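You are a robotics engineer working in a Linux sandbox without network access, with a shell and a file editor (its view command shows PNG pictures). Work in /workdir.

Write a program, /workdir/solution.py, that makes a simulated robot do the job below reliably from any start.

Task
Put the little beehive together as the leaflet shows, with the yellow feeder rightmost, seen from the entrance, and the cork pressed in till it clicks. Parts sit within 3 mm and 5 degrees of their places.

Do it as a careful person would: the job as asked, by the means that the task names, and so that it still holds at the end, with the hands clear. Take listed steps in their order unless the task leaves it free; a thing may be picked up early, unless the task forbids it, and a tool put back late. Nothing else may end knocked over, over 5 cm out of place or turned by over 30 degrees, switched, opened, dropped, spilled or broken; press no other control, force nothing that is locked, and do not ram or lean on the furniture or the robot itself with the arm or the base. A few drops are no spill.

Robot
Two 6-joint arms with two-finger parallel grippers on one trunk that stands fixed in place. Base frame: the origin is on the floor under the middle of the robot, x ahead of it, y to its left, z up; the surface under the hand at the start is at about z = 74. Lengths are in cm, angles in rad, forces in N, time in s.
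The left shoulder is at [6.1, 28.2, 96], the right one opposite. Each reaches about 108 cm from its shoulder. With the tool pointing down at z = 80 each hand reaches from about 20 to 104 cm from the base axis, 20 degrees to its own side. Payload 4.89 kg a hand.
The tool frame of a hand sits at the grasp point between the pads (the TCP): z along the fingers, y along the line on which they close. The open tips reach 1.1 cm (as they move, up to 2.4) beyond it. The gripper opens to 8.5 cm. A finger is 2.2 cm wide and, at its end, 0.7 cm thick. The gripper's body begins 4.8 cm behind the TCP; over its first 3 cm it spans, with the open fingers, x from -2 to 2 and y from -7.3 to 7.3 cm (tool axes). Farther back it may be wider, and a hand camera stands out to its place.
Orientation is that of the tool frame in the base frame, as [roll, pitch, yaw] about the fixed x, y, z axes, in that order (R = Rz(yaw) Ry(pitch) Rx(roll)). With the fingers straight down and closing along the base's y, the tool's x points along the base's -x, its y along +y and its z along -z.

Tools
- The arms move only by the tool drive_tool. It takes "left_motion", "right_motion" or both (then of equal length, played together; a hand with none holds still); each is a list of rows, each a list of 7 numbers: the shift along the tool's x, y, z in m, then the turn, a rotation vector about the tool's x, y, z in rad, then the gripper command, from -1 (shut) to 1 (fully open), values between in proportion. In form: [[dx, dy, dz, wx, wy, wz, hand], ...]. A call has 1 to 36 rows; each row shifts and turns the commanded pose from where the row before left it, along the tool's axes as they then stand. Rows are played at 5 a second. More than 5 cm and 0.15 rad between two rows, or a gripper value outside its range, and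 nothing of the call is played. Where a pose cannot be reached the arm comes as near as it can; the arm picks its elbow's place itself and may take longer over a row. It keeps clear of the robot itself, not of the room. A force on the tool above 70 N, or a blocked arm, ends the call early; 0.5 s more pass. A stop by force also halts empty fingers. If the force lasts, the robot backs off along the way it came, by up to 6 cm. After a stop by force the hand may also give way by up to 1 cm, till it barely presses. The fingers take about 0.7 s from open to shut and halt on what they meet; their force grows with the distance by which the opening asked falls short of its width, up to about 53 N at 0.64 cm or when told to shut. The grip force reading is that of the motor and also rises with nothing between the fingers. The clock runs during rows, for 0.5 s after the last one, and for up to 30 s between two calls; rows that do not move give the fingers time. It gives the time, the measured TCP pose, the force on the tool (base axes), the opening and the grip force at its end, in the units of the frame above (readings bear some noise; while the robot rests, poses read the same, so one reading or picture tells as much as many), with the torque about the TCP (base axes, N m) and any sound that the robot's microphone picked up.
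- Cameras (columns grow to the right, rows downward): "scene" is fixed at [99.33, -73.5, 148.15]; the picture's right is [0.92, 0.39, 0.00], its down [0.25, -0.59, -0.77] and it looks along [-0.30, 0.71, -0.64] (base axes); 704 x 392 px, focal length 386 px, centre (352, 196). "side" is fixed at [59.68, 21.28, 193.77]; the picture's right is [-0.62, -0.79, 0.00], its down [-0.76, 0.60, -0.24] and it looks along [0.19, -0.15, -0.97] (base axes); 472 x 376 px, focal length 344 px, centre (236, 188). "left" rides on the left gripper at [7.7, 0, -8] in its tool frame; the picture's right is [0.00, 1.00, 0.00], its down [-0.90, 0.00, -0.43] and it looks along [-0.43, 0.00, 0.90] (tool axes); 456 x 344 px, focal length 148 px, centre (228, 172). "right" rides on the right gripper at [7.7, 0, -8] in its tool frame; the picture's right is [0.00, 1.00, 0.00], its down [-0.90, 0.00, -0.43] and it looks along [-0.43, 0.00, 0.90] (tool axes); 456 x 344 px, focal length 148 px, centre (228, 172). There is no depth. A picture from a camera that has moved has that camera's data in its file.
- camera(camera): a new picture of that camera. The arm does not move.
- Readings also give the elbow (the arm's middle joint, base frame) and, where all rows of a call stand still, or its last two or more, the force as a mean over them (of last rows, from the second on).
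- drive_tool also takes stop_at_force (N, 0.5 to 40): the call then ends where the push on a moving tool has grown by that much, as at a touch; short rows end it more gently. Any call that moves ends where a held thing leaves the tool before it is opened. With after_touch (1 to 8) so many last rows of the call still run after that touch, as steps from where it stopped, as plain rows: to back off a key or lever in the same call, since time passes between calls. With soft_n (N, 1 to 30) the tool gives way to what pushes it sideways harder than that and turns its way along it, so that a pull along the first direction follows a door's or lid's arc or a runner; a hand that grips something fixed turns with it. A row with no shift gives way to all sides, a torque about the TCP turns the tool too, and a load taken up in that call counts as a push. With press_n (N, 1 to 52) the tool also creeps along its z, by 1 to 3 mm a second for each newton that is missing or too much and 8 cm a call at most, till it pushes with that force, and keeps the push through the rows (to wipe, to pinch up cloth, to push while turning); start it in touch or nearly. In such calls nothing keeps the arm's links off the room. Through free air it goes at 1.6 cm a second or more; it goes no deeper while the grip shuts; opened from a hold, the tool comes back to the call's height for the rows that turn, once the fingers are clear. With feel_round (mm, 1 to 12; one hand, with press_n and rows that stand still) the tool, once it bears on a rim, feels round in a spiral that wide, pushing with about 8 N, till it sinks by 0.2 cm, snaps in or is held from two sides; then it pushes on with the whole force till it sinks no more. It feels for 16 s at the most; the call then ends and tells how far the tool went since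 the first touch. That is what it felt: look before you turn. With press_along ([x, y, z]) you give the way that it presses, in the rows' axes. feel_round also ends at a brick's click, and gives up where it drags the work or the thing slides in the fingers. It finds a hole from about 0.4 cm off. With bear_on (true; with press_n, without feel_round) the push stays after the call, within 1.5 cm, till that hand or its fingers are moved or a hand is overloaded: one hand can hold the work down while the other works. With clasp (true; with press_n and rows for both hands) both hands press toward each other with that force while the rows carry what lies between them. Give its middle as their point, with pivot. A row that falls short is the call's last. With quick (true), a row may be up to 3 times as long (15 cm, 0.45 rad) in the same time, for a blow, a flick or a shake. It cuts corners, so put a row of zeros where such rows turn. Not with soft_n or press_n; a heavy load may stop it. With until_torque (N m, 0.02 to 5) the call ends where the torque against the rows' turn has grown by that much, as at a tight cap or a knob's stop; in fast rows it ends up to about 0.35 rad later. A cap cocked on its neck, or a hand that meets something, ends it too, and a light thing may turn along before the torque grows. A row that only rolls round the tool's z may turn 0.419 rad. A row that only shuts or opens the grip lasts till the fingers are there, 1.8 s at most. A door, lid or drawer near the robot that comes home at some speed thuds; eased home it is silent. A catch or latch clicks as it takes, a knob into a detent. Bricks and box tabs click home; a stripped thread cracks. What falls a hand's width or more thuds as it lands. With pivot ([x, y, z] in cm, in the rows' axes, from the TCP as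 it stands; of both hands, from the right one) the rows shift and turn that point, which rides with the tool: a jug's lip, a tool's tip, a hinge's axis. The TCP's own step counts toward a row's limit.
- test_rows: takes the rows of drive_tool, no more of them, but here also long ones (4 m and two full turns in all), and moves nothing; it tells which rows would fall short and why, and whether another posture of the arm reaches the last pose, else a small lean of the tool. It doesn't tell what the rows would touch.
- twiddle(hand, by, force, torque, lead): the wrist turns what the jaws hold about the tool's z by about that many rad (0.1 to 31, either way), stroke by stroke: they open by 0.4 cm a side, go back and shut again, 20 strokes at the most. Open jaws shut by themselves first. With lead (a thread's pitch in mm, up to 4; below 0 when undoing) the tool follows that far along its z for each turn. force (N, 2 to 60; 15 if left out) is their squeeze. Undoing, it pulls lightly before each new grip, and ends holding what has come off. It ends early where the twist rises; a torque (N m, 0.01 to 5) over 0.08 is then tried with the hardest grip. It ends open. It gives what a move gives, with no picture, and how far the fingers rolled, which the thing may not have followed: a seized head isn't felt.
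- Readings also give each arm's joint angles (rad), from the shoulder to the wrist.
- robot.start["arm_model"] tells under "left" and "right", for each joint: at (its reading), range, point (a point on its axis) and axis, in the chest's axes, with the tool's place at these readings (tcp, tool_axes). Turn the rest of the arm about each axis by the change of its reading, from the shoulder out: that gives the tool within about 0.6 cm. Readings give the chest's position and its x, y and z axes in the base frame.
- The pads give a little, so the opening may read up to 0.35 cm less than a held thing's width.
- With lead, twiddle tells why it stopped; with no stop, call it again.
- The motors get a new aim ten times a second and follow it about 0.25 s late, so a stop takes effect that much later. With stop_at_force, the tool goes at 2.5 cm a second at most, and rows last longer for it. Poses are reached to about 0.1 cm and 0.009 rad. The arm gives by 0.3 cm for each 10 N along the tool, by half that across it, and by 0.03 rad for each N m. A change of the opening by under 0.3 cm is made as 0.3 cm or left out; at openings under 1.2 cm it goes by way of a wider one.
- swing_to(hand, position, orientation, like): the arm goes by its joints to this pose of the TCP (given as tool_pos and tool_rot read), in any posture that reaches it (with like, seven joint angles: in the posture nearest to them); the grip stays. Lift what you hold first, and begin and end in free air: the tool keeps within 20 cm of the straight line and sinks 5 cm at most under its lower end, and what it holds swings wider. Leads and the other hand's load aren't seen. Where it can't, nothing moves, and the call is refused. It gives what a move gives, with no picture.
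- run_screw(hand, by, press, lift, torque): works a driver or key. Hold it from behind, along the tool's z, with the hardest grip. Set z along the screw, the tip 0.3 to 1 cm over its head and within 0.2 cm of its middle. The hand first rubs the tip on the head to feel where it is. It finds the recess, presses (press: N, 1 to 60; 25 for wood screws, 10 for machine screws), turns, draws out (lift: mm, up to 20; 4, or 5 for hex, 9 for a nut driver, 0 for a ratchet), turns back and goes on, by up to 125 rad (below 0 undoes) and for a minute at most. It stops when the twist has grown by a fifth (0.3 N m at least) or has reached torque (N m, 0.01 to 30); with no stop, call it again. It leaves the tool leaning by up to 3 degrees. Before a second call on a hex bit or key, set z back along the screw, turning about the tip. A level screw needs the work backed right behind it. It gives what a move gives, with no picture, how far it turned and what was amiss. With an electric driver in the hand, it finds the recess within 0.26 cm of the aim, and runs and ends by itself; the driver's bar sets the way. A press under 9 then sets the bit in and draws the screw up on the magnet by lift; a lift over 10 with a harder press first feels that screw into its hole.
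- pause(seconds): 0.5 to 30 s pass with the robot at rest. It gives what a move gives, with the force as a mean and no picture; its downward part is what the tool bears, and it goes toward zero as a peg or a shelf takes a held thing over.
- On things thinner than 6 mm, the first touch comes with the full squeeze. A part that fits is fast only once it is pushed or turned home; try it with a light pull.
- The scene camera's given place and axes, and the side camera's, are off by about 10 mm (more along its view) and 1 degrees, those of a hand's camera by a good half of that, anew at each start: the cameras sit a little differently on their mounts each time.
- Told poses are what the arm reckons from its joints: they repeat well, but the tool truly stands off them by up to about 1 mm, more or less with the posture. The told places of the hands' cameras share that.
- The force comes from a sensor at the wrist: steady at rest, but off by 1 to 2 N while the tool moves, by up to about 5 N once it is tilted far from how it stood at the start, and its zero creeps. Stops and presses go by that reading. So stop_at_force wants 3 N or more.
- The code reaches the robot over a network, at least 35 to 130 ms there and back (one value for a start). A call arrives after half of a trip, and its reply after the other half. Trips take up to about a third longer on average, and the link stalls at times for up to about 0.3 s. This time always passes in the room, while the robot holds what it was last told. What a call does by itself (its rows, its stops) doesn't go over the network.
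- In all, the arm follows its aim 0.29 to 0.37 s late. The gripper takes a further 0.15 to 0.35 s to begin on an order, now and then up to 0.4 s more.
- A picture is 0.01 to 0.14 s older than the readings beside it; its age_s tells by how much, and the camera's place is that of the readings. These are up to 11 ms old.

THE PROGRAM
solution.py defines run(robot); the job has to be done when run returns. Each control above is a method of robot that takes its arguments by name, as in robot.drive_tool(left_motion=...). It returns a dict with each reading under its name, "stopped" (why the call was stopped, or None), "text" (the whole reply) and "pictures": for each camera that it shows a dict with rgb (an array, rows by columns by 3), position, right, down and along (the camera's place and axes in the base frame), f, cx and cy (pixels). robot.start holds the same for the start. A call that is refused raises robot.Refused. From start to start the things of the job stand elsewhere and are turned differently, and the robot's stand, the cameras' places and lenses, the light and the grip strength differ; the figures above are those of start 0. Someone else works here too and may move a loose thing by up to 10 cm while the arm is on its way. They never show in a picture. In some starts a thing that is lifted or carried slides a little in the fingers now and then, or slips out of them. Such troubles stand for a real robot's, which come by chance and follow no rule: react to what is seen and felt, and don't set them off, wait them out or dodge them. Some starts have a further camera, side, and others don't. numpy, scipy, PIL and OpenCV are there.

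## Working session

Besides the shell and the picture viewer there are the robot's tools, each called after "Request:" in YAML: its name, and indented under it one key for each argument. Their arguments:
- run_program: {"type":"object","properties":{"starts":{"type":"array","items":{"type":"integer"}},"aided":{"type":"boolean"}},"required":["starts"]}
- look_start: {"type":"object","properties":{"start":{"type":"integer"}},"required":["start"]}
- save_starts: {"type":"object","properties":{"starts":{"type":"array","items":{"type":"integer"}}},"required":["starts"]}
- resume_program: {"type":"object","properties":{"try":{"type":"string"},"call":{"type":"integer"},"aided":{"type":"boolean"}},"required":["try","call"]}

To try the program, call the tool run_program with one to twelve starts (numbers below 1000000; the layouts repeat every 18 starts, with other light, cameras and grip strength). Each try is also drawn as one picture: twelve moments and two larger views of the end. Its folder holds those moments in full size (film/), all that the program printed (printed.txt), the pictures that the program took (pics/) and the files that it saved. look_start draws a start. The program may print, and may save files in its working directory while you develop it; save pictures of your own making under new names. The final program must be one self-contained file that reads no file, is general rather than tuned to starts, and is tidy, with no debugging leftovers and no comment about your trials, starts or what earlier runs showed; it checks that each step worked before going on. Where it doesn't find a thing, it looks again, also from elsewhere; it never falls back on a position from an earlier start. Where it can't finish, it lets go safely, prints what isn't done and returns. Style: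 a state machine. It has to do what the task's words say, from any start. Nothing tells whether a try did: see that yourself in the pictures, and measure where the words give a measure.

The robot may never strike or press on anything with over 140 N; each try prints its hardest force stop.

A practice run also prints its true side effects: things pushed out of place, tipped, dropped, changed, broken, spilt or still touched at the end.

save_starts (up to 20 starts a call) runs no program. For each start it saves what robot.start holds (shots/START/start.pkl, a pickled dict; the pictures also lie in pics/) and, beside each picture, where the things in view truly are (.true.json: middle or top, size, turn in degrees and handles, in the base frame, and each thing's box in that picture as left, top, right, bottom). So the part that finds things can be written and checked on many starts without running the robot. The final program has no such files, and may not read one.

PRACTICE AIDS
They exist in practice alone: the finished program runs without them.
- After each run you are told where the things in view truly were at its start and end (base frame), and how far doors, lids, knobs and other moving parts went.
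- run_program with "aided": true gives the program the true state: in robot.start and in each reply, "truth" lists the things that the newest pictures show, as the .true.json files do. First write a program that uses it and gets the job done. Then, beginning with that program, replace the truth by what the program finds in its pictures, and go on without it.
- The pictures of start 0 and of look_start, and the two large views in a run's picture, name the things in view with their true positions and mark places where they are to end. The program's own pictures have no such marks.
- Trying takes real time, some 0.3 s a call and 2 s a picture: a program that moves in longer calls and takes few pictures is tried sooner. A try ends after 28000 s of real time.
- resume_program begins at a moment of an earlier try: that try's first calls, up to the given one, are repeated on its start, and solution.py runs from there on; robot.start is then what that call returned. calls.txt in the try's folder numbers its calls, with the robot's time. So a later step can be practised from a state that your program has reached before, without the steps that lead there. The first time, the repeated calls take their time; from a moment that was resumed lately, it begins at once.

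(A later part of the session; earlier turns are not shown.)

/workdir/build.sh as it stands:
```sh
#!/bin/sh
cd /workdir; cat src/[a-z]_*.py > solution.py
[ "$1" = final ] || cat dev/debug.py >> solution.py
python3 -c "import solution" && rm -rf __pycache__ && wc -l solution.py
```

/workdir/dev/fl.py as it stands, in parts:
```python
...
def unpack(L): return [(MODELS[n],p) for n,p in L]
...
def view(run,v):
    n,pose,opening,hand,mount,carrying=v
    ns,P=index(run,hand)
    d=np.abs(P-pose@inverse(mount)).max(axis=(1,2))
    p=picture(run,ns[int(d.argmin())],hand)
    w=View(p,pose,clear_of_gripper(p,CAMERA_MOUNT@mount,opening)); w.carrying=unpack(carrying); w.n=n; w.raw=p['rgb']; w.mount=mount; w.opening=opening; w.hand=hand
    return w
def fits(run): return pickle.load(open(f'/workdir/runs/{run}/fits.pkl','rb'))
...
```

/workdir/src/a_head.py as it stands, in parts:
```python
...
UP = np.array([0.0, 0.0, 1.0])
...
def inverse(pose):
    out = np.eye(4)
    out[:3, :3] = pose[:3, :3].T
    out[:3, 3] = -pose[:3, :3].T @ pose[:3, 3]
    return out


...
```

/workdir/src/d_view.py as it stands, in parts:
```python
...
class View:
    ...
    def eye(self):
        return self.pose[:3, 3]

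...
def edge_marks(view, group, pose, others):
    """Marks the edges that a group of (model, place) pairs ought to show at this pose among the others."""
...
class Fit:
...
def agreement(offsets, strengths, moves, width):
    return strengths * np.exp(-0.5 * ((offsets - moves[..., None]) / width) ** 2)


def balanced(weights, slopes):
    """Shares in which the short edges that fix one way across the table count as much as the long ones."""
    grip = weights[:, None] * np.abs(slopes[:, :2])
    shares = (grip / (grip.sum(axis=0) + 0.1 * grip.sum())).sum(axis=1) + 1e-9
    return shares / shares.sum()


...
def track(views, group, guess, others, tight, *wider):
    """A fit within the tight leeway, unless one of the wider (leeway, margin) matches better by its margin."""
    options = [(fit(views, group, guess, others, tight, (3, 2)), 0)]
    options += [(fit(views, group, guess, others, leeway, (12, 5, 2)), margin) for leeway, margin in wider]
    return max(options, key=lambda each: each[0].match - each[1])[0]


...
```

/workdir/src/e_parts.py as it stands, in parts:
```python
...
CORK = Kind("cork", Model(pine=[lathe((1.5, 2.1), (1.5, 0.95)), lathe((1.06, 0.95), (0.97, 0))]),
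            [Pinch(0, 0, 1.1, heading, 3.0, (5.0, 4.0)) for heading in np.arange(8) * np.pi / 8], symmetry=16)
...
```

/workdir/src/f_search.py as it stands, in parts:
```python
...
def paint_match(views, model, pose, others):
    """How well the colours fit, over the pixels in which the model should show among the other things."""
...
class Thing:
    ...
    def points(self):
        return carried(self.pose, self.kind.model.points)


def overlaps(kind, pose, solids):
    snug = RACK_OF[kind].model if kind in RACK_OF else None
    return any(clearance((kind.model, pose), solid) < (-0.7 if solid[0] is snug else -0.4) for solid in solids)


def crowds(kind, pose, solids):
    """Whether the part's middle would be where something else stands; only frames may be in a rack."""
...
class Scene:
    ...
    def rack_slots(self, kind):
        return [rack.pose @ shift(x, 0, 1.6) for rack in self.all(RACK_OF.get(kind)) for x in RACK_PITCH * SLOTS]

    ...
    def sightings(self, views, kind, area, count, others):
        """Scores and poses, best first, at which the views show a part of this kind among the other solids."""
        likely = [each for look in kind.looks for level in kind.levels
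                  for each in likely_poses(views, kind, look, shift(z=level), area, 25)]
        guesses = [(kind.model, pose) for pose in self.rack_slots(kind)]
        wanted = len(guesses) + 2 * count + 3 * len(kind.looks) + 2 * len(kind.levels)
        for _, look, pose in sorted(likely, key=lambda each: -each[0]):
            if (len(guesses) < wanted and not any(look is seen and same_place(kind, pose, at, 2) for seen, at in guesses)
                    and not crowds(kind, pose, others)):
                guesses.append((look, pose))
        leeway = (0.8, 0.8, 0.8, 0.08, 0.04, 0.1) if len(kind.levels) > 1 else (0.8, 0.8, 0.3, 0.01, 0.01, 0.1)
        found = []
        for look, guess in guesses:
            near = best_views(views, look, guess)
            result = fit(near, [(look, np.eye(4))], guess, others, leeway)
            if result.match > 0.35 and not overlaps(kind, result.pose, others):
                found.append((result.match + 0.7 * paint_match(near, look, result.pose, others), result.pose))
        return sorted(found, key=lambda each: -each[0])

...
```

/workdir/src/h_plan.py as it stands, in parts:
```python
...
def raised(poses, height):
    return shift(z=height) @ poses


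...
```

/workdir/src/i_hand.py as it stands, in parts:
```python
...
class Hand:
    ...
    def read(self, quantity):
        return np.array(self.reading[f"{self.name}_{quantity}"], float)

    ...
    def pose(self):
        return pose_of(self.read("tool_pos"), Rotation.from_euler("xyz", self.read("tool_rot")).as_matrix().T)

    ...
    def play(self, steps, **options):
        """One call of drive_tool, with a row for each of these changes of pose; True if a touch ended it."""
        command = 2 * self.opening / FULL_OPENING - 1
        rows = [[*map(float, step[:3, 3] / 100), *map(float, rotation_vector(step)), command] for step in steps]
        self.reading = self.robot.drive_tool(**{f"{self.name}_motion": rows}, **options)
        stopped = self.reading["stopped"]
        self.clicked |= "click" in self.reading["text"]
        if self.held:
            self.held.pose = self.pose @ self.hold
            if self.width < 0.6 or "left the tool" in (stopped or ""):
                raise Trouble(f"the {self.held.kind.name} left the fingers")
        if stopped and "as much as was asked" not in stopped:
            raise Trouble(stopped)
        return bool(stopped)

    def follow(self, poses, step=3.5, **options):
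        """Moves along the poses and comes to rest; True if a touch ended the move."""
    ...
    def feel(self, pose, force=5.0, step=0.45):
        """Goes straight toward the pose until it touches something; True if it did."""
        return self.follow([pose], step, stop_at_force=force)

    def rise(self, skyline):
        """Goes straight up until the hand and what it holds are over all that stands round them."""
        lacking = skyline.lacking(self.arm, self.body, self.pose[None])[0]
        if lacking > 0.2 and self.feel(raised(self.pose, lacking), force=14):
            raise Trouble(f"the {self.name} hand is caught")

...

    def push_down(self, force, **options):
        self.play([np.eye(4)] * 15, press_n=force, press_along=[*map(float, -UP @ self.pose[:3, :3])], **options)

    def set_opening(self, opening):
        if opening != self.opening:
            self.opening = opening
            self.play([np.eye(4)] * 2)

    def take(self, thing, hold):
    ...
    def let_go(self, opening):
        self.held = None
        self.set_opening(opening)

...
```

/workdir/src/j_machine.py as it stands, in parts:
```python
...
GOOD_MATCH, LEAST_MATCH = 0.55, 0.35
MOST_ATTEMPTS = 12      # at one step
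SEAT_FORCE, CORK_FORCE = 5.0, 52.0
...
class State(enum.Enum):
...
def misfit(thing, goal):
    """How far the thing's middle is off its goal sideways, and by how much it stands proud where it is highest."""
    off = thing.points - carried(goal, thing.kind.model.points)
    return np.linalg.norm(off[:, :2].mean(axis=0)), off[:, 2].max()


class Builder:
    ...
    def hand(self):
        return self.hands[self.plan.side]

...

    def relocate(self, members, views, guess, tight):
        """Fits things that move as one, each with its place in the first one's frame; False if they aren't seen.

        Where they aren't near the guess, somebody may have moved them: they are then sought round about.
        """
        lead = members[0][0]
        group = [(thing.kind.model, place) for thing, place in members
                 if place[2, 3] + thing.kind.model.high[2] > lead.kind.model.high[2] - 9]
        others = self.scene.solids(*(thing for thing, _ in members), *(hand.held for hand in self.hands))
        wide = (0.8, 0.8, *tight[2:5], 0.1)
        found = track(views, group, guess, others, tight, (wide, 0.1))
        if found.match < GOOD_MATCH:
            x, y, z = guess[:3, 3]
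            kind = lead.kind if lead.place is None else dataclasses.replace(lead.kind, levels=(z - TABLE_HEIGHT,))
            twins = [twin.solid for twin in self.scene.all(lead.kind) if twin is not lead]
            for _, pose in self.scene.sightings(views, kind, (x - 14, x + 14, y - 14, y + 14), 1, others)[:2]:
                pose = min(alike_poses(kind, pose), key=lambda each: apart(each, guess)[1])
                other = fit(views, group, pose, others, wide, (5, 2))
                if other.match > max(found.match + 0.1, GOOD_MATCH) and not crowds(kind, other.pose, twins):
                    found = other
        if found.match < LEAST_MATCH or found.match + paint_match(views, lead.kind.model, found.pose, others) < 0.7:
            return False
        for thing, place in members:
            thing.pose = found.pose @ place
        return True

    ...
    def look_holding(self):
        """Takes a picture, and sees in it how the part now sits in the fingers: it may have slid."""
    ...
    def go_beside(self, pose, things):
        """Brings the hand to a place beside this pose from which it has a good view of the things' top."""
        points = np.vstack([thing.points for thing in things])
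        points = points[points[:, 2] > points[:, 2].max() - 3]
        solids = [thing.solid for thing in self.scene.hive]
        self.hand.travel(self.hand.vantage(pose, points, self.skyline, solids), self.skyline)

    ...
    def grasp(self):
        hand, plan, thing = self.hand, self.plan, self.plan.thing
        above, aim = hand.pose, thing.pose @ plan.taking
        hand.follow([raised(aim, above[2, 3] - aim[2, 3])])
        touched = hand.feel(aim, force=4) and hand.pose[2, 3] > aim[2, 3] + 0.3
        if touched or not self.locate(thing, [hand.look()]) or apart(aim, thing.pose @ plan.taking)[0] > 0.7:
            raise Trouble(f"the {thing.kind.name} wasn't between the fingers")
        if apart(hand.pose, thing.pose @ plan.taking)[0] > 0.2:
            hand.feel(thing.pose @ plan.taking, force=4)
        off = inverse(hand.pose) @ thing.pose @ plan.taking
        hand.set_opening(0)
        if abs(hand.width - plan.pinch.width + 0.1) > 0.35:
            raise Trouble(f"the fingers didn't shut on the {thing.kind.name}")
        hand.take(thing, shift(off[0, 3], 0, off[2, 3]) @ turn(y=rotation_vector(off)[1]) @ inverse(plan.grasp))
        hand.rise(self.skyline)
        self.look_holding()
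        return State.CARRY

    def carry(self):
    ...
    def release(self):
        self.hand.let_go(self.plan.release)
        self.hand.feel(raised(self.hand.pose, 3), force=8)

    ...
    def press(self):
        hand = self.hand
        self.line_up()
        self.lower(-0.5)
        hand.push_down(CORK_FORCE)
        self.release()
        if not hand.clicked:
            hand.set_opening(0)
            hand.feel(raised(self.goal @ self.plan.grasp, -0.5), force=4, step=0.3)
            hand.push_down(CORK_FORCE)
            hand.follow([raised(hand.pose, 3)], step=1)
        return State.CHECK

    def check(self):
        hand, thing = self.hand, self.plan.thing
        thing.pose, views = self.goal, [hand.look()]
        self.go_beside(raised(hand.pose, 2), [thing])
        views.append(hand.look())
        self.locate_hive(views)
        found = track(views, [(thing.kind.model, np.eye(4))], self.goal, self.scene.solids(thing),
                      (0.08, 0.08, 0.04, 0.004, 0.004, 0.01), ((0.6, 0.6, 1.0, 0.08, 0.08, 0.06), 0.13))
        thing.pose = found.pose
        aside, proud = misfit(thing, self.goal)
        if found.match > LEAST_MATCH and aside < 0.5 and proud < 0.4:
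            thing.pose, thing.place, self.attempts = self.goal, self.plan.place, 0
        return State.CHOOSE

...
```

```bash
cd /workdir && cat src/d_view.py
```

```text
# ------------------------------------------------------------------------------------- pictures

class View:
    """A picture with its camera's pose and the pixels that the gripper doesn't cover."""

    def __init__(self, picture, pose, clear=None):
        self.image = cv2.GaussianBlur(np.asarray(picture["rgb"], np.float32), (0, 0), 0.6)
        self.pose = pose
        self.focal = picture["f"]
        self.centre = np.array([picture["cx"], picture["cy"]]) - 0.5
        self.clear = np.ones(self.image.shape[:2], np.uint8) if clear is None else clear
        self.carrying = []      # the (model, pose) of what the hand held

    @property
    def eye(self):
        return self.pose[:3, 3]

    def project(self, points):
        local = (points - self.eye) @ self.pose[:3, :3]
        return np.where(local[..., 2:] > 0.5, self.focal * local[..., :2] / np.maximum(local[..., 2:], 0.5)
                        + self.centre, -1e4)

    def rays(self, pixels):
        flat = (pixels - self.centre) / self.focal
        return unit(np.c_[flat, np.ones(len(flat))]) @ self.pose[:3, :3].T

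    def sees(self, pixels):
        rows, columns = self.clear.shape
        u, v = np.moveaxis(np.rint(pixels).astype(int), -1, 0)
        inside = (u >= 2) & (u < columns - 2) & (v >= 2) & (v < rows - 2)
        return inside & (self.clear[np.clip(v, 0, rows - 1), np.clip(u, 0, columns - 1)] > 0)

    def colours(self, pixels):
        """The colours at a two-dimensional array of pixels."""
        return cv2.remap(self.image, pixels.astype(np.float32), None, cv2.INTER_CUBIC, borderMode=cv2.BORDER_REPLICATE)


def camera_pose(picture):
    return pose_of(picture["position"], [picture["right"], picture["down"], picture["along"]])


def clear_of_gripper(picture, mount, opening):
    """The mask of the pixels that the hand's own gripper leaves free."""
    view = View(picture, mount)
    covered = np.zeros_like(view.clear)
    for solid in finger_solids(opening) + PALM:
        pixels = view.project(solid)
        pixels = pixels[pixels[:, 0] > -1e4].astype(np.int32)
        cv2.fillConvexPoly(covered, cv2.convexHull(pixels), 1)
    return 1 - cv2.dilate(covered, cv2.getStructuringElement(cv2.MORPH_ELLIPSE, (7, 7)))


def weighted_chroma(change):
    """A change of log colour, with its hue part stressed: shadows alter that part least."""
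    return 2.0 * change - change.mean(axis=-1, keepdims=True)


@dataclasses.dataclass
class Marks:
    """Points on a model's visible edges, and where the picture has fitting edges across them."""
    view: View
    points: np.ndarray      # in the fitted frame
    pixels: np.ndarray
    normals: np.ndarray
    weights: np.ndarray
    contrast: np.ndarray    # the expected change of colour along the normal; zero where unknown
    offsets: np.ndarray = None
    strengths: np.ndarray = None

    def search(self, reach):
        """Finds up to four edges within so many pixels of each mark."""
        steps = np.arange(-reach - 1.5, reach + 1.6, 0.5)
        line = self.pixels[:, None] + steps[:, None] * self.normals[:, None]
        along = (self.normals @ [[0, 1], [-1, 0]])[:, None]
        colours = sum(self.view.colours(line + side * along) for side in (-1, 0, 1)) / 3
        level = colours[:, np.abs(steps) <= 4].mean(axis=1, keepdims=True)
        level = 0.6 * level + 0.4 * level.mean(axis=2, keepdims=True) + 8
        change = weighted_chroma((colours[:, 3:] - colours[:, :-3]) / level)
        known = self.contrast.any(axis=1)[:, None]
        score = np.where(known, np.einsum("nsc,nc->ns", change, self.contrast), np.linalg.norm(change, axis=2))
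        before, here, after = score[:, :-2], score[:, 1:-1], score[:, 2:]
        peak = (here > before) & (here >= after) & (here > 0.03) & self.view.sees(line[:, 2:-3])
        offsets = steps[2:-3] + 0.25 + 0.25 * (after - before) / np.maximum(2 * here - before - after, 1e-6)
        strengths = np.where(peak, here ** 2 / (here ** 2 + 0.11 ** 2), 0)
        best = np.argsort(-strengths, axis=1)[:, :4]
        self.offsets = np.take_along_axis(np.where(peak, offsets, 0), best, axis=1)
        self.strengths = np.take_along_axis(strengths, best, axis=1)
        return self

    def moves(self, pose):
        """How far each mark lies along its normal when the model is at this pose."""
        return ((self.view.project(carried(pose, self.points)) - self.pixels) * self.normals).sum(axis=1)

    def slopes(self, pose):
        """The change of moves with small shifts and turns in the model's own axes."""
        base = self.moves(pose)
        return np.stack([(self.moves(pose @ nudge(1e-3 * axis)) - base) / 1e-3 for axis in np.eye(6)], axis=1)


def nudge(six):
    return shift(*six[:3]) @ turn(*six[3:])


def edge_marks(view, group, pose, others):
    """Marks the edges that a group of (model, place) pairs ought to show at this pose among the others."""
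    things = [(model, pose @ place) for model, place in group] + others + view.carrying
    own = np.vstack([carried(place, model.points) for model, place in group])
    directions = np.vstack([model.directions @ (pose @ place)[:3, :3].T for model, place in group])
    points = carried(pose, own)
    pixels = view.project(points)
    kept = np.flatnonzero(view.sees(pixels))
    sight = points[kept] - view.eye
    kept = kept[cast(things, view.eye, unit(sight))[0] > np.linalg.norm(sight, axis=1) - 0.03]
    pixels = pixels[kept]
    run = (view.project(points[kept] + 0.01 * directions[kept]) - pixels) * 30
    normals = unit(run) @ [[0, 1], [-1, 0]]
    beside = pixels + np.array([-1.7, -0.45, 0.45, 1.7])[:, None, None] * normals
    _, paint, facing, _ = cast(things, view.eye, view.rays(beside.reshape(-1, 2)))
    paint, facing = paint.reshape(4, -1), facing.reshape(4, -1, 3)
    shade = np.log(COLOURS[paint] * (0.55 + 0.45 * np.maximum(facing[..., 2:], 0)))
    contrast = weighted_chroma(shade[2] - shade[1])
    size = np.linalg.norm(contrast, axis=1)
    unknown = (paint[1:3] == PAINT["unknown"]).any(axis=0)
    alone = (np.abs(shade[0] - shade[1]).max(axis=1) < 0.15) & (np.abs(shade[3] - shade[2]).max(axis=1) < 0.15)
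    weights = (np.minimum(np.linalg.norm(run, axis=1), 4) * np.where(alone, 1, 0.35)
               * np.where(unknown, 0.6, np.clip(2 * size - 0.4, 0, 1)))
    good = weights > 0.1
    return Marks(view, own[kept][good], pixels[good], normals[good], weights[good],
                 (unit(contrast) * ~unknown[:, None])[good])


@dataclasses.dataclass
class Fit:
    pose: np.ndarray
    match: float = 0.0      # the share of the expected edges that the pictures show


def agreement(offsets, strengths, moves, width):
    return strengths * np.exp(-0.5 * ((offsets - moves[..., None]) / width) ** 2)


def balanced(weights, slopes):
    """Shares in which the short edges that fix one way across the table count as much as the long ones."""
    grip = weights[:, None] * np.abs(slopes[:, :2])
    shares = (grip / (grip.sum(axis=0) + 0.1 * grip.sum())).sum(axis=1) + 1e-9
    return shares / shares.sum()


def best_jump(marks, pose, leeway, reach):
    """The nudge within the leeway that lays most marks on edges, by a narrowing random search."""
    slopes = np.vstack([m.slopes(pose) for m in marks])
    offsets, strengths, weights = (np.concatenate([getattr(m, name) for m in marks])
                                   for name in ("offsets", "strengths", "weights"))
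    chance = np.random.default_rng(0)
    some = chance.choice(len(weights), 200, p=balanced(weights, slopes))
    steps = np.arange(-reach - 2, reach + 2.1, 0.25)
    span = np.minimum(leeway, reach / (np.sqrt((slopes[some] ** 2).mean(axis=0)) + 1e-6))
    best = np.zeros((1, 6))
    for count, share in ((2500, 1), (1200, 0.3), (800, 0.1)):
        table = agreement(offsets[some], strengths[some], steps[:, None], 0.8 + share * reach / 8).max(axis=2)
        tries = np.vstack([best, best[chance.integers(len(best), size=count)]
                           + share * span * chance.uniform(-1, 1, (count, 6))])
        rows = np.clip(np.rint((tries @ slopes[some].T - steps[0]) * 4).astype(int), 0, len(steps) - 1)
        score = table[rows, np.arange(len(some))].mean(axis=1) - 0.01 * ((tries / (leeway + 1e-9)) ** 2).sum(axis=1)
        best = tries[np.argsort(-score)[:12]]
    return best[0]


def settle(marks, pose, prior, leeway):
    """Robust least squares of the marks on their edges, held toward the prior pose."""
    offsets, strengths, weights = (np.concatenate([getattr(m, name) for m in marks])
                                   for name in ("offsets", "strengths", "weights"))
    slopes = np.vstack([m.slopes(pose) for m in marks])
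    stiffness = np.diag(1 / (leeway + 1e-5) ** 2)
    for width in (1.3, 1.0, 0.8, 0.6, 0.6, 0.6):
        moves = np.concatenate([m.moves(pose) for m in marks])
        agree = agreement(offsets, strengths, moves, width)
        misses = offsets[np.arange(len(moves)), agree.argmax(axis=1)] - moves
        trust = weights * agree.max(axis=1) / 2
        away = inverse(prior) @ pose
        normal = slopes.T @ (trust[:, None] * slopes) + stiffness
        pull = slopes.T @ (trust * misses) - stiffness @ np.r_[away[:3, 3], rotation_vector(away)]
        pose = pose @ nudge(np.linalg.solve(normal, pull))
    return Fit(pose, balanced(weights, slopes) @ agreement(offsets, strengths, moves, 0.9).max(axis=1))


def align(mark, guess, leeway, reaches):
    """Lays the marks that mark(pose) gives on the pictures' edges, searching ever fewer pixels round them."""
    leeway = np.array(leeway, float)
    result = Fit(guess)
    for reach in reaches:
        marks = [m.search(reach) for m in mark(result.pose) if len(m.points)]
        if sum(len(m.points) for m in marks) < 8:
            return Fit(guess)
        jump = best_jump(marks, result.pose, leeway, reach) if reach > 3 else np.zeros(6)
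        result = settle(marks, result.pose @ nudge(jump), guess, leeway)
    return result


def fit(views, group, guess, others, leeway, reaches=(8, 3)):
    """Fits the group's pose to the views.  leeway: three shifts and three turns, in the group's axes."""
    return align(lambda pose: [edge_marks(view, group, pose, others) for view in views], guess, leeway, reaches)


def track(views, group, guess, others, tight, *wider):
    """A fit within the tight leeway, unless one of the wider (leeway, margin) matches better by its margin."""
    options = [(fit(views, group, guess, others, tight, (3, 2)), 0)]
    options += [(fit(views, group, guess, others, leeway, (12, 5, 2)), margin) for leeway, margin in wider]
    return max(options, key=lambda each: each[0].match - each[1])[0]


def mount_error(pictures):
    """How a hand's camera sits off its told place, from the outline of the open gripper in its pictures."""
    view = View(dict(pictures[0], rgb=np.mean([picture["rgb"] for picture in pictures], axis=0)), np.eye(4))
    lines = carried(inverse(CAMERA_MOUNT), np.vstack([FINGER_OUTLINE, FINGER_OUTLINE[:, ::-1] * [1, -1, 1]]))
    runs = np.repeat(lines[:, 1] - lines[:, 0], 8, axis=0)
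    points = np.repeat(lines[:, 0], 8, axis=0) + runs * np.tile(np.arange(0.5, 8) / 8, len(lines))[:, None]

    def mark(pose):
        pixels = view.project(carried(pose, points))
        normals = unit(view.project(carried(pose, points + 0.01 * runs)) - pixels) @ [[0, 1], [-1, 0]]
        return [Marks(view, points, pixels, normals, np.full(len(points), 4.0), unit(np.ones_like(points)))]

    found = align(mark, np.eye(4), (1.3, 1.3, 1.6, 0.02, 0.02, 0.02), (36, 14, 5, 2, 2))
    return inverse(found.pose), found.match
```

```bash
cd /workdir && ./tr.sh 011_start0 372 386 all | cut -c1-220; cat dev/sv.py; cat tr.sh
```

```text
 hold [-0.09 -0.06 0.41 -1.79 -0.03 0.03] err [-0.02 0.1 0.13] yaw -0.2 tilt 0.0/0
 hive [ 83.39 9.89 74.08 0. -0. -84.53] err [-0.01 0.09 0.13] yaw 0.5 tilt 0.0/0
 #373 t610 l rows 2 sf5.0 [77.02, 9.26, 105.42] w 1.21 F [0.9, 0.3, -2.4] T [-0.08, 0.18, 0.01]
 #374 t612 l rows 5 sf5.0 [76.93, 9.24, 103.93] w 1.21 F [0.4, 0.7, -1.8] T [-0.13, 0.11, 0.0]
 #375 t614 l rows 9 sf5.0 [76.99, 9.14, 102.91] w 1.21 F [1.0, 1.2, -0.9] T [-0.26, 0.13, 0.02]  TOUCH
 lower -0.5 [0. 0.] -> 0.04
 hold [-0.04 -0.05 0.4 -1.84 -0.1 0.08] err [0.02 0.07 0.13] yaw 0.2 tilt 0.0/0
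 hive [ 83.4 9.81 74.08 0. 0. -84.61] err [0. 0.01 0.13] yaw 0.4 tilt 0.0/0
 misfit aside 0.05 proud 0.06
 #377 t616 l rows 2 [76.99, 9.14, 102.91] w 2.99 F [0.6, 0.9, -0.9] T [-0.15, 0.06, 0.01]
 #378 t618 l rows 8 sf8 [76.94, 9.16, 105.92] w 2.99 F [-0.1, 0.5, -1.4] T [-0.09, -0.04, 0.0]
CHECK #378 real 447
 #380 t620 l rows 3 [79.98, 14.32, 107.89] w 2.99 F [1.2, 0.0, -1.6] T [-0.03, 0.15, 0.0]
 TROUBLE Trouble("the hive isn't seen where it stood")
RECOVER #381 real 449
CHOOSE #381 real 449
== inner cover at [ 83.4 9.81 98.68 0. 0. -84.61] left lean 0 cant 0 Pinch(x=-8.2, y=0, bottom=1.3, heading=0, width=1.2, openings=(3.0, 2.0), drawback=0.0) open 3.0/3.0 
APPROACH #381 real 449
 #382 t624 l rows 14 [82.59, 18.03, 106.08] w 2.99 F [0.7, 0.9, -1.3] T [-0.15, 0.09, 0.0]
 locate inner cover True err [0.02 0.05 0.07] yaw 0.2 tilt 0.1/0
GRASP #383 real 451
 #384 t626 l rows 2 [82.66, 17.82, 106.1] w 2.99 F [0.5, 0.2, -1.5] T [-0.05, 0.07, 0.01]
 #385 t628 l rows 10 sf4 [82.7, 17.91, 102.41] w 2.99 F [0.8, 0.0, -0.7] T [-0.01, 0.1, 0.0]
 locate inner cover True err [0.02 0.07 0.09] yaw 0.2 tilt 0.1/0
"""sv.py run n[,n..] [scale] [box]: show views with the fitted models"""
from fl import *
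run=sys.argv[1]; ns=[int(x) for x in sys.argv[2].split(',')]; sc=int(sys.argv[3]) if len(sys.argv)>3 else 2
box=[int(x) for x in sys.argv[4].split(',')] if len(sys.argv)>4 else [60,20,400,344]
F=fits(run); ims=[]
for n in ns:
    fs=[f for f in F if f['n']==n]
    best={}
    for f in fs:
        k=tuple(g[0] for g in f['group'])
        if k not in best or f['match']>best[k]['match']+0.1: best[k]=f
    im=None
    for f,col in zip(best.values(),[(255,0,255),(0,255,255),(255,255,0)]):
        v=view(run,f['views'][-1])
        if im is None: im=cv2.resize(v.raw,None,fx=sc,fy=sc,interpolation=cv2.INTER_CUBIC)
        print(n,[g[0] for g in f['group']],round(float(f['match']),2))
        if not os.environ.get('RAW'):
          for p in edge_marks(v,unpack(f['group']),f['pose'],unpack(f['others'])).pixels:
            q=((p+0.5)*sc-0.5); cv2.circle(im,(int(q[0]*16),int(q[1]*16)),12,col,-1,cv2.LINE_AA,4)
    ims.append(im[box[1]*sc:box[3]*sc,box[0]*sc:box[2]*sc])
side(ims,'/tmp/a.png')
#!/bin/bash
# tr.sh run from to [all]: part of a trace by call number
awk -v a=$2 -v b=$3 '{ if (match($0, /#[0-9]+/)) n=substr($0,RSTART+1,RLENGTH-1)+0; if (n>=a && n<=b) print }' runs/$1/trace.txt | { [ "$4" = fit ] && cat || grep -v 'fit #'; } | { [ -n "$4" ] && cat || grep -v '^    #'; } | sed -e 's/  */ /g' -e "s/{'stop_at_force': \([0-9.]*\)}/sf\1/" -e 's/stopped in row [0-9]* ([a-z]* hand)://' -e 's/Pinch(\(.*\), heading=\(....\)[0-9]*, width.*drawback=[0-9.]*)/\1 h\2/' | cut -c1-170
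```

```bash
cd /workdir && export OMP_NUM_THREADS=1 OPENBLAS_NUM_THREADS=1; ./tr.sh 011_start0 381 381 fit | cut -c1-200; cat dev/fl.py; cd dev; python sv.py 011_start0 381 2 0,0,456,344
```

```text
 fit #381 n2 match 0.39 3 moved [ 0.07 -0. 0. -0. 0. 0.01]
 fit #381 n2 match 0.26 12 moved [-0.2 0.94 -0. -0. 0. 0.03]
 TROUBLE Trouble("the hive isn't seen where it stood")
RECOVER #381 real 449
CHOOSE #381 real 449
== inner cover at [ 83.4 9.81 98.68 0. 0. -84.61] left lean 0 cant 0 Pinch(x=-8.2, y=0, bottom=1.3, heading=0, width=1.2, openings=(3.0, 2.0), drawback=0.0) open 3.0/3.0 
APPROACH #381 real 449
"""load fits of a debug run"""
import sys, pickle, json, glob, numpy as np, cv2
sys.path.insert(0,'/workdir')
import importlib.util, os
os.system('cd /workdir && cat src/[a-z]_*.py > /tmp/S.py')
sys.path.insert(0,'/tmp')
import S
from S import *
from PIL import Image
np.set_printoptions(precision=2, suppress=True, linewidth=200)
KINDS={k.name:k for k in INVENTORY}
MODELS={k.name:k.model for k in INVENTORY}; MODELS['table']=TABLE[0]
NAMES = {'hive floor':FLOOR,'entrance block':BLOCK,'deep hive box':DEEP_BOX,'deep frame':DEEP_FRAME,'frame feeder':FEEDER,'queen excluder':EXCLUDER,'shallow hive box':SHALLOW_BOX,'shallow frame':SHALLOW_FRAME,'inner cover':COVER,'cork bung':CORK,'hive roof':ROOF}
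def unpack(L): return [(MODELS[n],p) for n,p in L]
def picture(run,n,hand):
    f=f'/workdir/runs/{run}/pics/{n:03d}_{hand}'
    d=json.load(open(f+'.json')); d['rgb']=np.array(Image.open(f+'.png').convert('RGB')); return d
@functools.cache
def index(run,hand):
    fs=sorted(glob.glob(f'/workdir/runs/{run}/pics/*_{hand}.json'))
    return [int(os.path.basename(f).split('_')[0]) for f in fs], np.array([camera_pose(json.load(open(f))) for f in fs])
def view(run,v):
    n,pose,opening,hand,mount,carrying=v
    ns,P=index(run,hand)
    d=np.abs(P-pose@inverse(mount)).max(axis=(1,2))
    p=picture(run,ns[int(d.argmin())],hand)
    w=View(p,pose,clear_of_gripper(p,CAMERA_MOUNT@mount,opening)); w.carrying=unpack(carrying); w.n=n; w.raw=p['rgb']; w.mount=mount; w.opening=opening; w.hand=hand
    return w
def fits(run): return pickle.load(open(f'/workdir/runs/{run}/fits.pkl','rb'))
def six(T): return np.r_[T[:3, 3], np.degrees(rotation_vector(T))]
def truth_of(kind,pose,truth):
    c = carried(pose, kind.model.middle)
    T = [t for t in truth or [] if NAMES.get(t['name']) is kind]
    return min(T, key=lambda t: np.linalg.norm(t['centre'] - c)) if T else None
def true_pose(kind,pose,truth):
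    t=truth_of(kind,pose,truth)
    yaw=yaw_of(pose)+wrapped(np.radians(t['yaw'])-yaw_of(pose),np.pi)
    return upright(*t['centre'],yaw)@shift(*-kind.model.middle)
def draw(v,sets,others,scale=4,pad=25,box=None):
    """sets: list of (group,pose,colour)"""
    im=cv2.resize(v.raw,None,fx=scale,fy=scale,interpolation=cv2.INTER_CUBIC); P=[]
    for group,pose,col in sets:
        m=edge_marks(v,group,pose,others)
        for p,w in zip(m.pixels,m.weights):
            q=((p+0.5)*scale-0.5); cv2.circle(im,(int(q[0]*16),int(q[1]*16)),16,col,-1,cv2.LINE_AA,4)
        P.append(m.pixels)
    P=np.vstack(P)
    a=np.maximum(P.min(0)-pad,0).astype(int)*scale; b=(P.max(0)+pad).astype(int)*scale
    if box: a=np.array(box[:2])*scale; b=np.array(box[2:])*scale
    return im[a[1]:b[1],a[0]:b[0]]
def side(ims,f):
    H=max(i.shape[0] for i in ims)
    Image.fromarray(np.hstack([np.pad(i,((0,H-i.shape[0]),(0,4),(0,0))) for i in ims])).save(f)
381 ['shallow box', 'queen excluder', 'shallow frame', 'shallow frame', 'shallow frame', 'shallow frame'] 0.39
```

View /tmp/a.png

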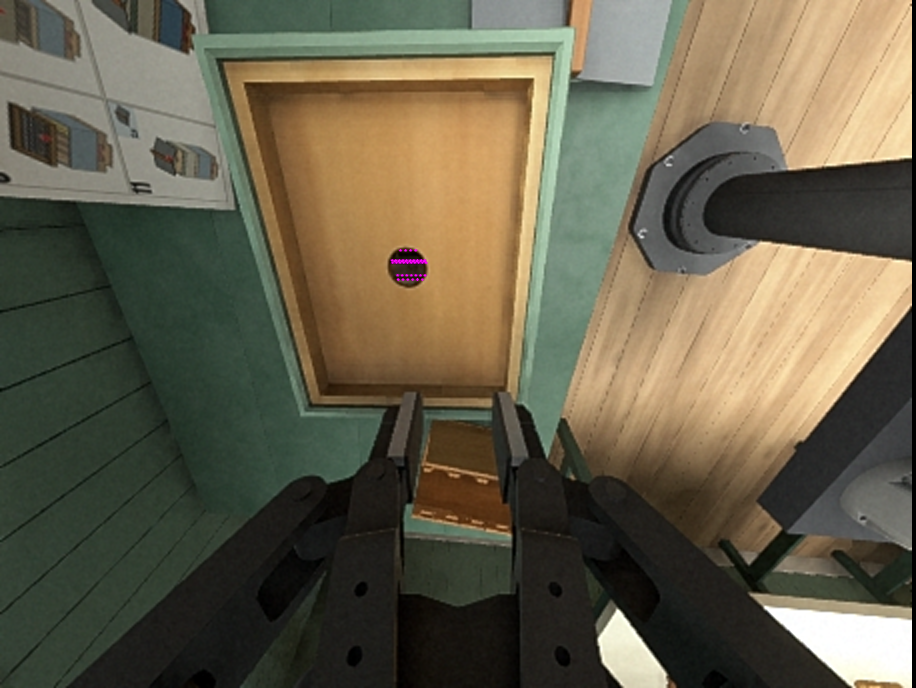

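```bash
cd /workdir/dev && export OMP_NUM_THREADS=1 OPENBLAS_NUM_THREADS=1; cat > t23.py <<'E'
from fl import *
for run in sys.argv[1:]:
    out=[]
    for f in fits(run):
        if f['reaches']!=(3,2) or f['leeway'][3]!=0.001: continue
        vs=[view(run,v) for v in f['views']]
        ext=sum(edge_marks(v,unpack(f['group']),f['pose'],unpack(f['others'])).weights.sum() for v in vs)
        pm=paint_match(vs,unpack(f['group'])[0][0],f['pose'],unpack(f['others']))
        if ext<450 or f['match']<0.55 or pm<0.35: out.append(f"#{f['n']} {f['group'][0][0][:9]} v{len(vs)} g{f['leeway'][0]} e{ext:.0f} m{f['match']:.2f} p{pm:.2f}")
    print(run, ' | '.join(out))
E
python t23.py 011_start0 011_start3 011_start28
```

```text
011_start0 #61 floor v1 g0.1 e1012 m0.85 p0.33 | #65 floor v1 g0.1 e685 m0.86 p0.31 | #71 floor v2 g0.1 e996 m0.84 p0.32 | #186 deep box v1 g0.3 e2187 m0.81 p0.29 | #188 deep box v1 g0.1 e0 m0.00 p0.00 | #207 deep box v1 g0.3 e3900 m0.77 p0.30 | #213 deep box v1 g0.1 e266 m0.74 p0.95 | #219 deep box v2 g0.1 e399 m0.79 p0.84 | #232 queen exc v1 g0.3 e1604 m0.82 p0.33 | #234 queen exc v1 g0.1 e1192 m0.78 p0.28 | #238 queen exc v1 g0.1 e743 m0.77 p0.19 | #244 queen exc v2 g0.1 e1430 m0.75 p0.16 | #372 shallow b v1 g0.1 e18 m0.59 p0.13 | #376 shallow b v1 g0.1 e31 m0.72 p0.00 | #381 shallow b v2 g0.1 e78 m0.39 p0.00 | #393 shallow b v1 g0.1 e388 m0.69 p0.56 | #397 shallow b v1 g0.1 e343 m0.63 p0.62 | #439 inner cov v1 g0.3 e2053 m0.20 p0.60
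011_start3 #104 deep box v1 g0.3 e1904 m0.77 p0.30 | #106 deep box v1 g0.1 e1518 m0.78 p0.34 | #109 deep box v1 g0.1 e2298 m0.79 p0.28 | #113 deep box v1 g0.1 e2245 m0.77 p0.32 | #119 deep box v2 g0.1 e5451 m0.75 p0.32 | #132 deep box v1 g0.1 e1605 m0.79 p0.34 | #135 deep box v1 g0.1 e2397 m0.78 p0.30 | #139 deep box v1 g0.1 e2544 m0.76 p0.35 | #145 deep box v2 g0.1 e5976 m0.75 p0.29 | #156 deep box v1 g0.3 e2506 m0.76 p0.30 | #158 deep box v1 g0.1 e1966 m0.77 p0.33 | #161 deep box v1 g0.1 e2661 m0.74 p0.32 | #171 deep box v2 g0.1 e6544 m0.73 p0.29 | #182 deep box v1 g0.3 e3075 m0.71 p0.32 | #184 deep box v1 g0.1 e2130 m0.76 p0.31 | #187 deep box v1 g0.1 e3036 m0.76 p0.30 | #191 deep box v1 g0.1 e3148 m0.67 p0.33 | #197 deep box v2 g0.1 e7312 m0.76 p0.28 | #208 deep box v1 g0.3 e2660 m0.75 p0.27 | #210 deep box v1 g0.1 e401 m0.71 p0.50 | #214 deep box v1 g0.1 e225 m0.54 p0.21 | #220 deep box v2 g0.1 e375 m0.64 p0.12 | #236 queen exc v1 g0.1 e413 m0.54 p0.12 | #262 queen exc v1 g0.1 e668 m0.74 p0.12 | #268 queen exc v2 g0.1 e897 m0.70 p0.14 | #285 shallow b v1 g0.1 e2330 m0.68 p0.32 | #289 shallow b v1 g0.1 e2382 m0.64 p0.33 | #295 shallow b v2 g0.1 e5369 m0.61 p0.34 | #332 shallow b v1 g0.3 e3225 m0.56 p0.34 | #337 shallow b v1 g0.1 e3294 m0.54 p0.34 | #341 shallow b v1 g0.1 e3058 m0.52 p0.34 | #363 shallow b v1 g0.1 e3033 m0.64 p0.34 | #385 shallow b v1 g0.3 e2928 m0.70 p0.34 | #387 shallow b v1 g0.1 e1326 m0.65 p0.30
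011_start28 #191 deep box v1 g0.1 e319 m0.71 p0.39 | #197 deep box v2 g0.1 e346 m0.57 p0.36 | #211 queen exc v1 g0.1 e1293 m0.83 p0.29 | #215 queen exc v1 g0.1 e650 m0.80 p0.17 | #221 queen exc v2 g0.1 e882 m0.72 p0.20 | #352 shallow b v1 g0.1 e260 m0.64 p0.45 | #389 inner cov v1 g0.3 e2087 m0.13 p0.51
```

```bash
cd /workdir && python - <<'E'
import re
def sub(f,a,b,n=1):
    s=open(f).read(); assert s.count(a)>=1,(f,a); open(f,'w').write(s.replace(a,b) if n==0 else s.replace(a,b,n))
sub('src/d_view.py','''    match: float = 0.0      # the share of the expected edges that the pictures show
''','''    match: float = 0.0      # the share of the expected edges that the pictures show
    extent: float = 0.0     # about how many pixels long those edges are
''')
sub('src/d_view.py','''    return Fit(pose, balanced(weights, slopes) @ agreement(offsets, strengths, moves, 0.9).max(axis=1))''',
'''    return Fit(pose, balanced(weights, slopes) @ agreement(offsets, strengths, moves, 0.9).max(axis=1), weights.sum())''')
sub('src/i_hand.py','''        self.clicked |= "click" in self.reading["text"]''','''        self.clicked |= any(sound in self.reading["text"].partition("heard:")[2] for sound in ("click", "snap"))''')
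sub('src/i_hand.py','''    def push_down(self, force, **options):
        self.play([np.eye(4)] * 15, press_n=force, press_along=[*map(float, -UP @ self.pose[:3, :3])], **options)
''','''    def push_down(self, force, **options):
        with contextlib.suppress(Trouble):
            self.play([np.eye(4)] * 15, press_n=force, press_along=[*map(float, -UP @ self.pose[:3, :3])], **options)

    def spring_back(self):
        """Goes up in one row: a push leaves the commanded pose deep under the true one."""
        self.play([inverse(self.pose) @ raised(self.pose, 4.8), np.eye(4)])
''')
sub('src/j_machine.py','''    def relocate(self, members, views, guess, tight):
        """Fits things that move as one, each with its place in the first one's frame; False if they aren't seen.

        Where they aren't near the guess, somebody may have moved them: they are then sought round about.
        """''','''    def relocate(self, members, views, guess, tight):
        """Fits things that move as one, each with its place in the first one's frame; False if they aren't seen.

        Where they aren't near the guess, somebody may have moved them: they are then sought round about.
        A hive that is hidden from these views is taken to stand where it stood.
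        """''')
sub('src/j_machine.py','''        found = track(views, group, guess, others, tight, (wide, 0.1))
        if found.match < GOOD_MATCH:''','''        found = track(views, group, guess, others, tight, (wide, 0.1))
        if lead.place is not None and found.extent < LEAST_EXTENT:
            return True
        if found.match < GOOD_MATCH:''')
sub('src/j_machine.py','''        if found.match < LEAST_MATCH or found.match + paint_match(views, lead.kind.model, found.pose, others) < 0.7:
            return False''','''        paint = paint_match(views, lead.kind.model, found.pose, others) + 0.2 * (len(members) > 1)
        if found.match < LEAST_MATCH or found.match + paint < 0.7:
            return False''')
sub('src/j_machine.py','''MOST_ATTEMPTS =''','''LEAST_EXTENT = 150      # pixels of edges
MOST_ATTEMPTS =''')
sub('src/j_machine.py','''        hand.push_down(CORK_FORCE)
        self.release()
        if not hand.clicked:
            hand.set_opening(0)
            hand.feel(raised(self.goal @ self.plan.grasp, -0.5), force=4, step=0.3)
            hand.push_down(CORK_FORCE)
            hand.follow([raised(hand.pose, 3)], step=1)
        return State.CHECK
''','''        hand.push_down(CORK_FORCE)
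        if not hand.clicked:
            hand.push_down(CORK_FORCE, feel_round=4)
        hand.let_go(self.plan.release)
        hand.spring_back()
        if not hand.clicked:
            hand.follow([raised(self.goal @ self.plan.grasp, 3.5)])
            hand.set_opening(0)
            hand.feel(self.goal @ self.plan.grasp, force=4, step=0.3)
            hand.push_down(CORK_FORCE)
            hand.spring_back()
        return State.CHECK
''')
sub('src/j_machine.py','''        if found.match > LEAST_MATCH and aside < 0.5 and proud < 0.4:''','''        if thing.kind is CORK and hand.clicked or found.match > LEAST_MATCH and aside < 0.5 and proud < 0.4:''')
sub('src/j_machine.py','''        hand.rise(self.skyline)
        self.look_holding()
        return State.CARRY
''','''        if thing.kind is CORK and plan.place is not None and misfit(thing, self.goal)[0] < 0.5:
            return State.PRESS
        hand.rise(self.skyline)
        self.look_holding()
        return State.CARRY
''')
sub('src/j_machine.py','''        points = points[points[:, 2] > points[:, 2].max() - 3]
        solids = [thing.solid for thing in self.scene.hive]
''','''        points = points[points[:, 2] > points[:, 2].max() - 3]
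        solids = [thing.solid for thing in {*self.scene.hive, *things}]
''')
sub('src/f_search.py','''        guesses = [(kind.model, pose) for pose in self.rack_slots(kind)]''','''        guesses = [(kind.model, pose) for pose in self.rack_slots(kind) if not crowds(kind, pose, others)]''')
sub('src/f_search.py','''            if result.match > 0.35 and not overlaps(kind, result.pose, others):''','''            if result.match > 0.35 and not overlaps(kind, result.pose, others) and not crowds(kind, result.pose, others):''')
E
grep -n "go_beside" src/*.py
```

```text
src/j_machine.py:156:    def go_beside(self, pose, things):
src/j_machine.py:250:            self.go_beside(self.goal @ inverse(hand.hold), self.scene.hive)
src/j_machine.py:321:        self.go_beside(raised(hand.pose, 2), [thing])
```

```bash
cd /workdir && ./build.sh && python -c "import ast;ast.parse(open('solution.py').read())"
```

```text
1851 solution.py
```

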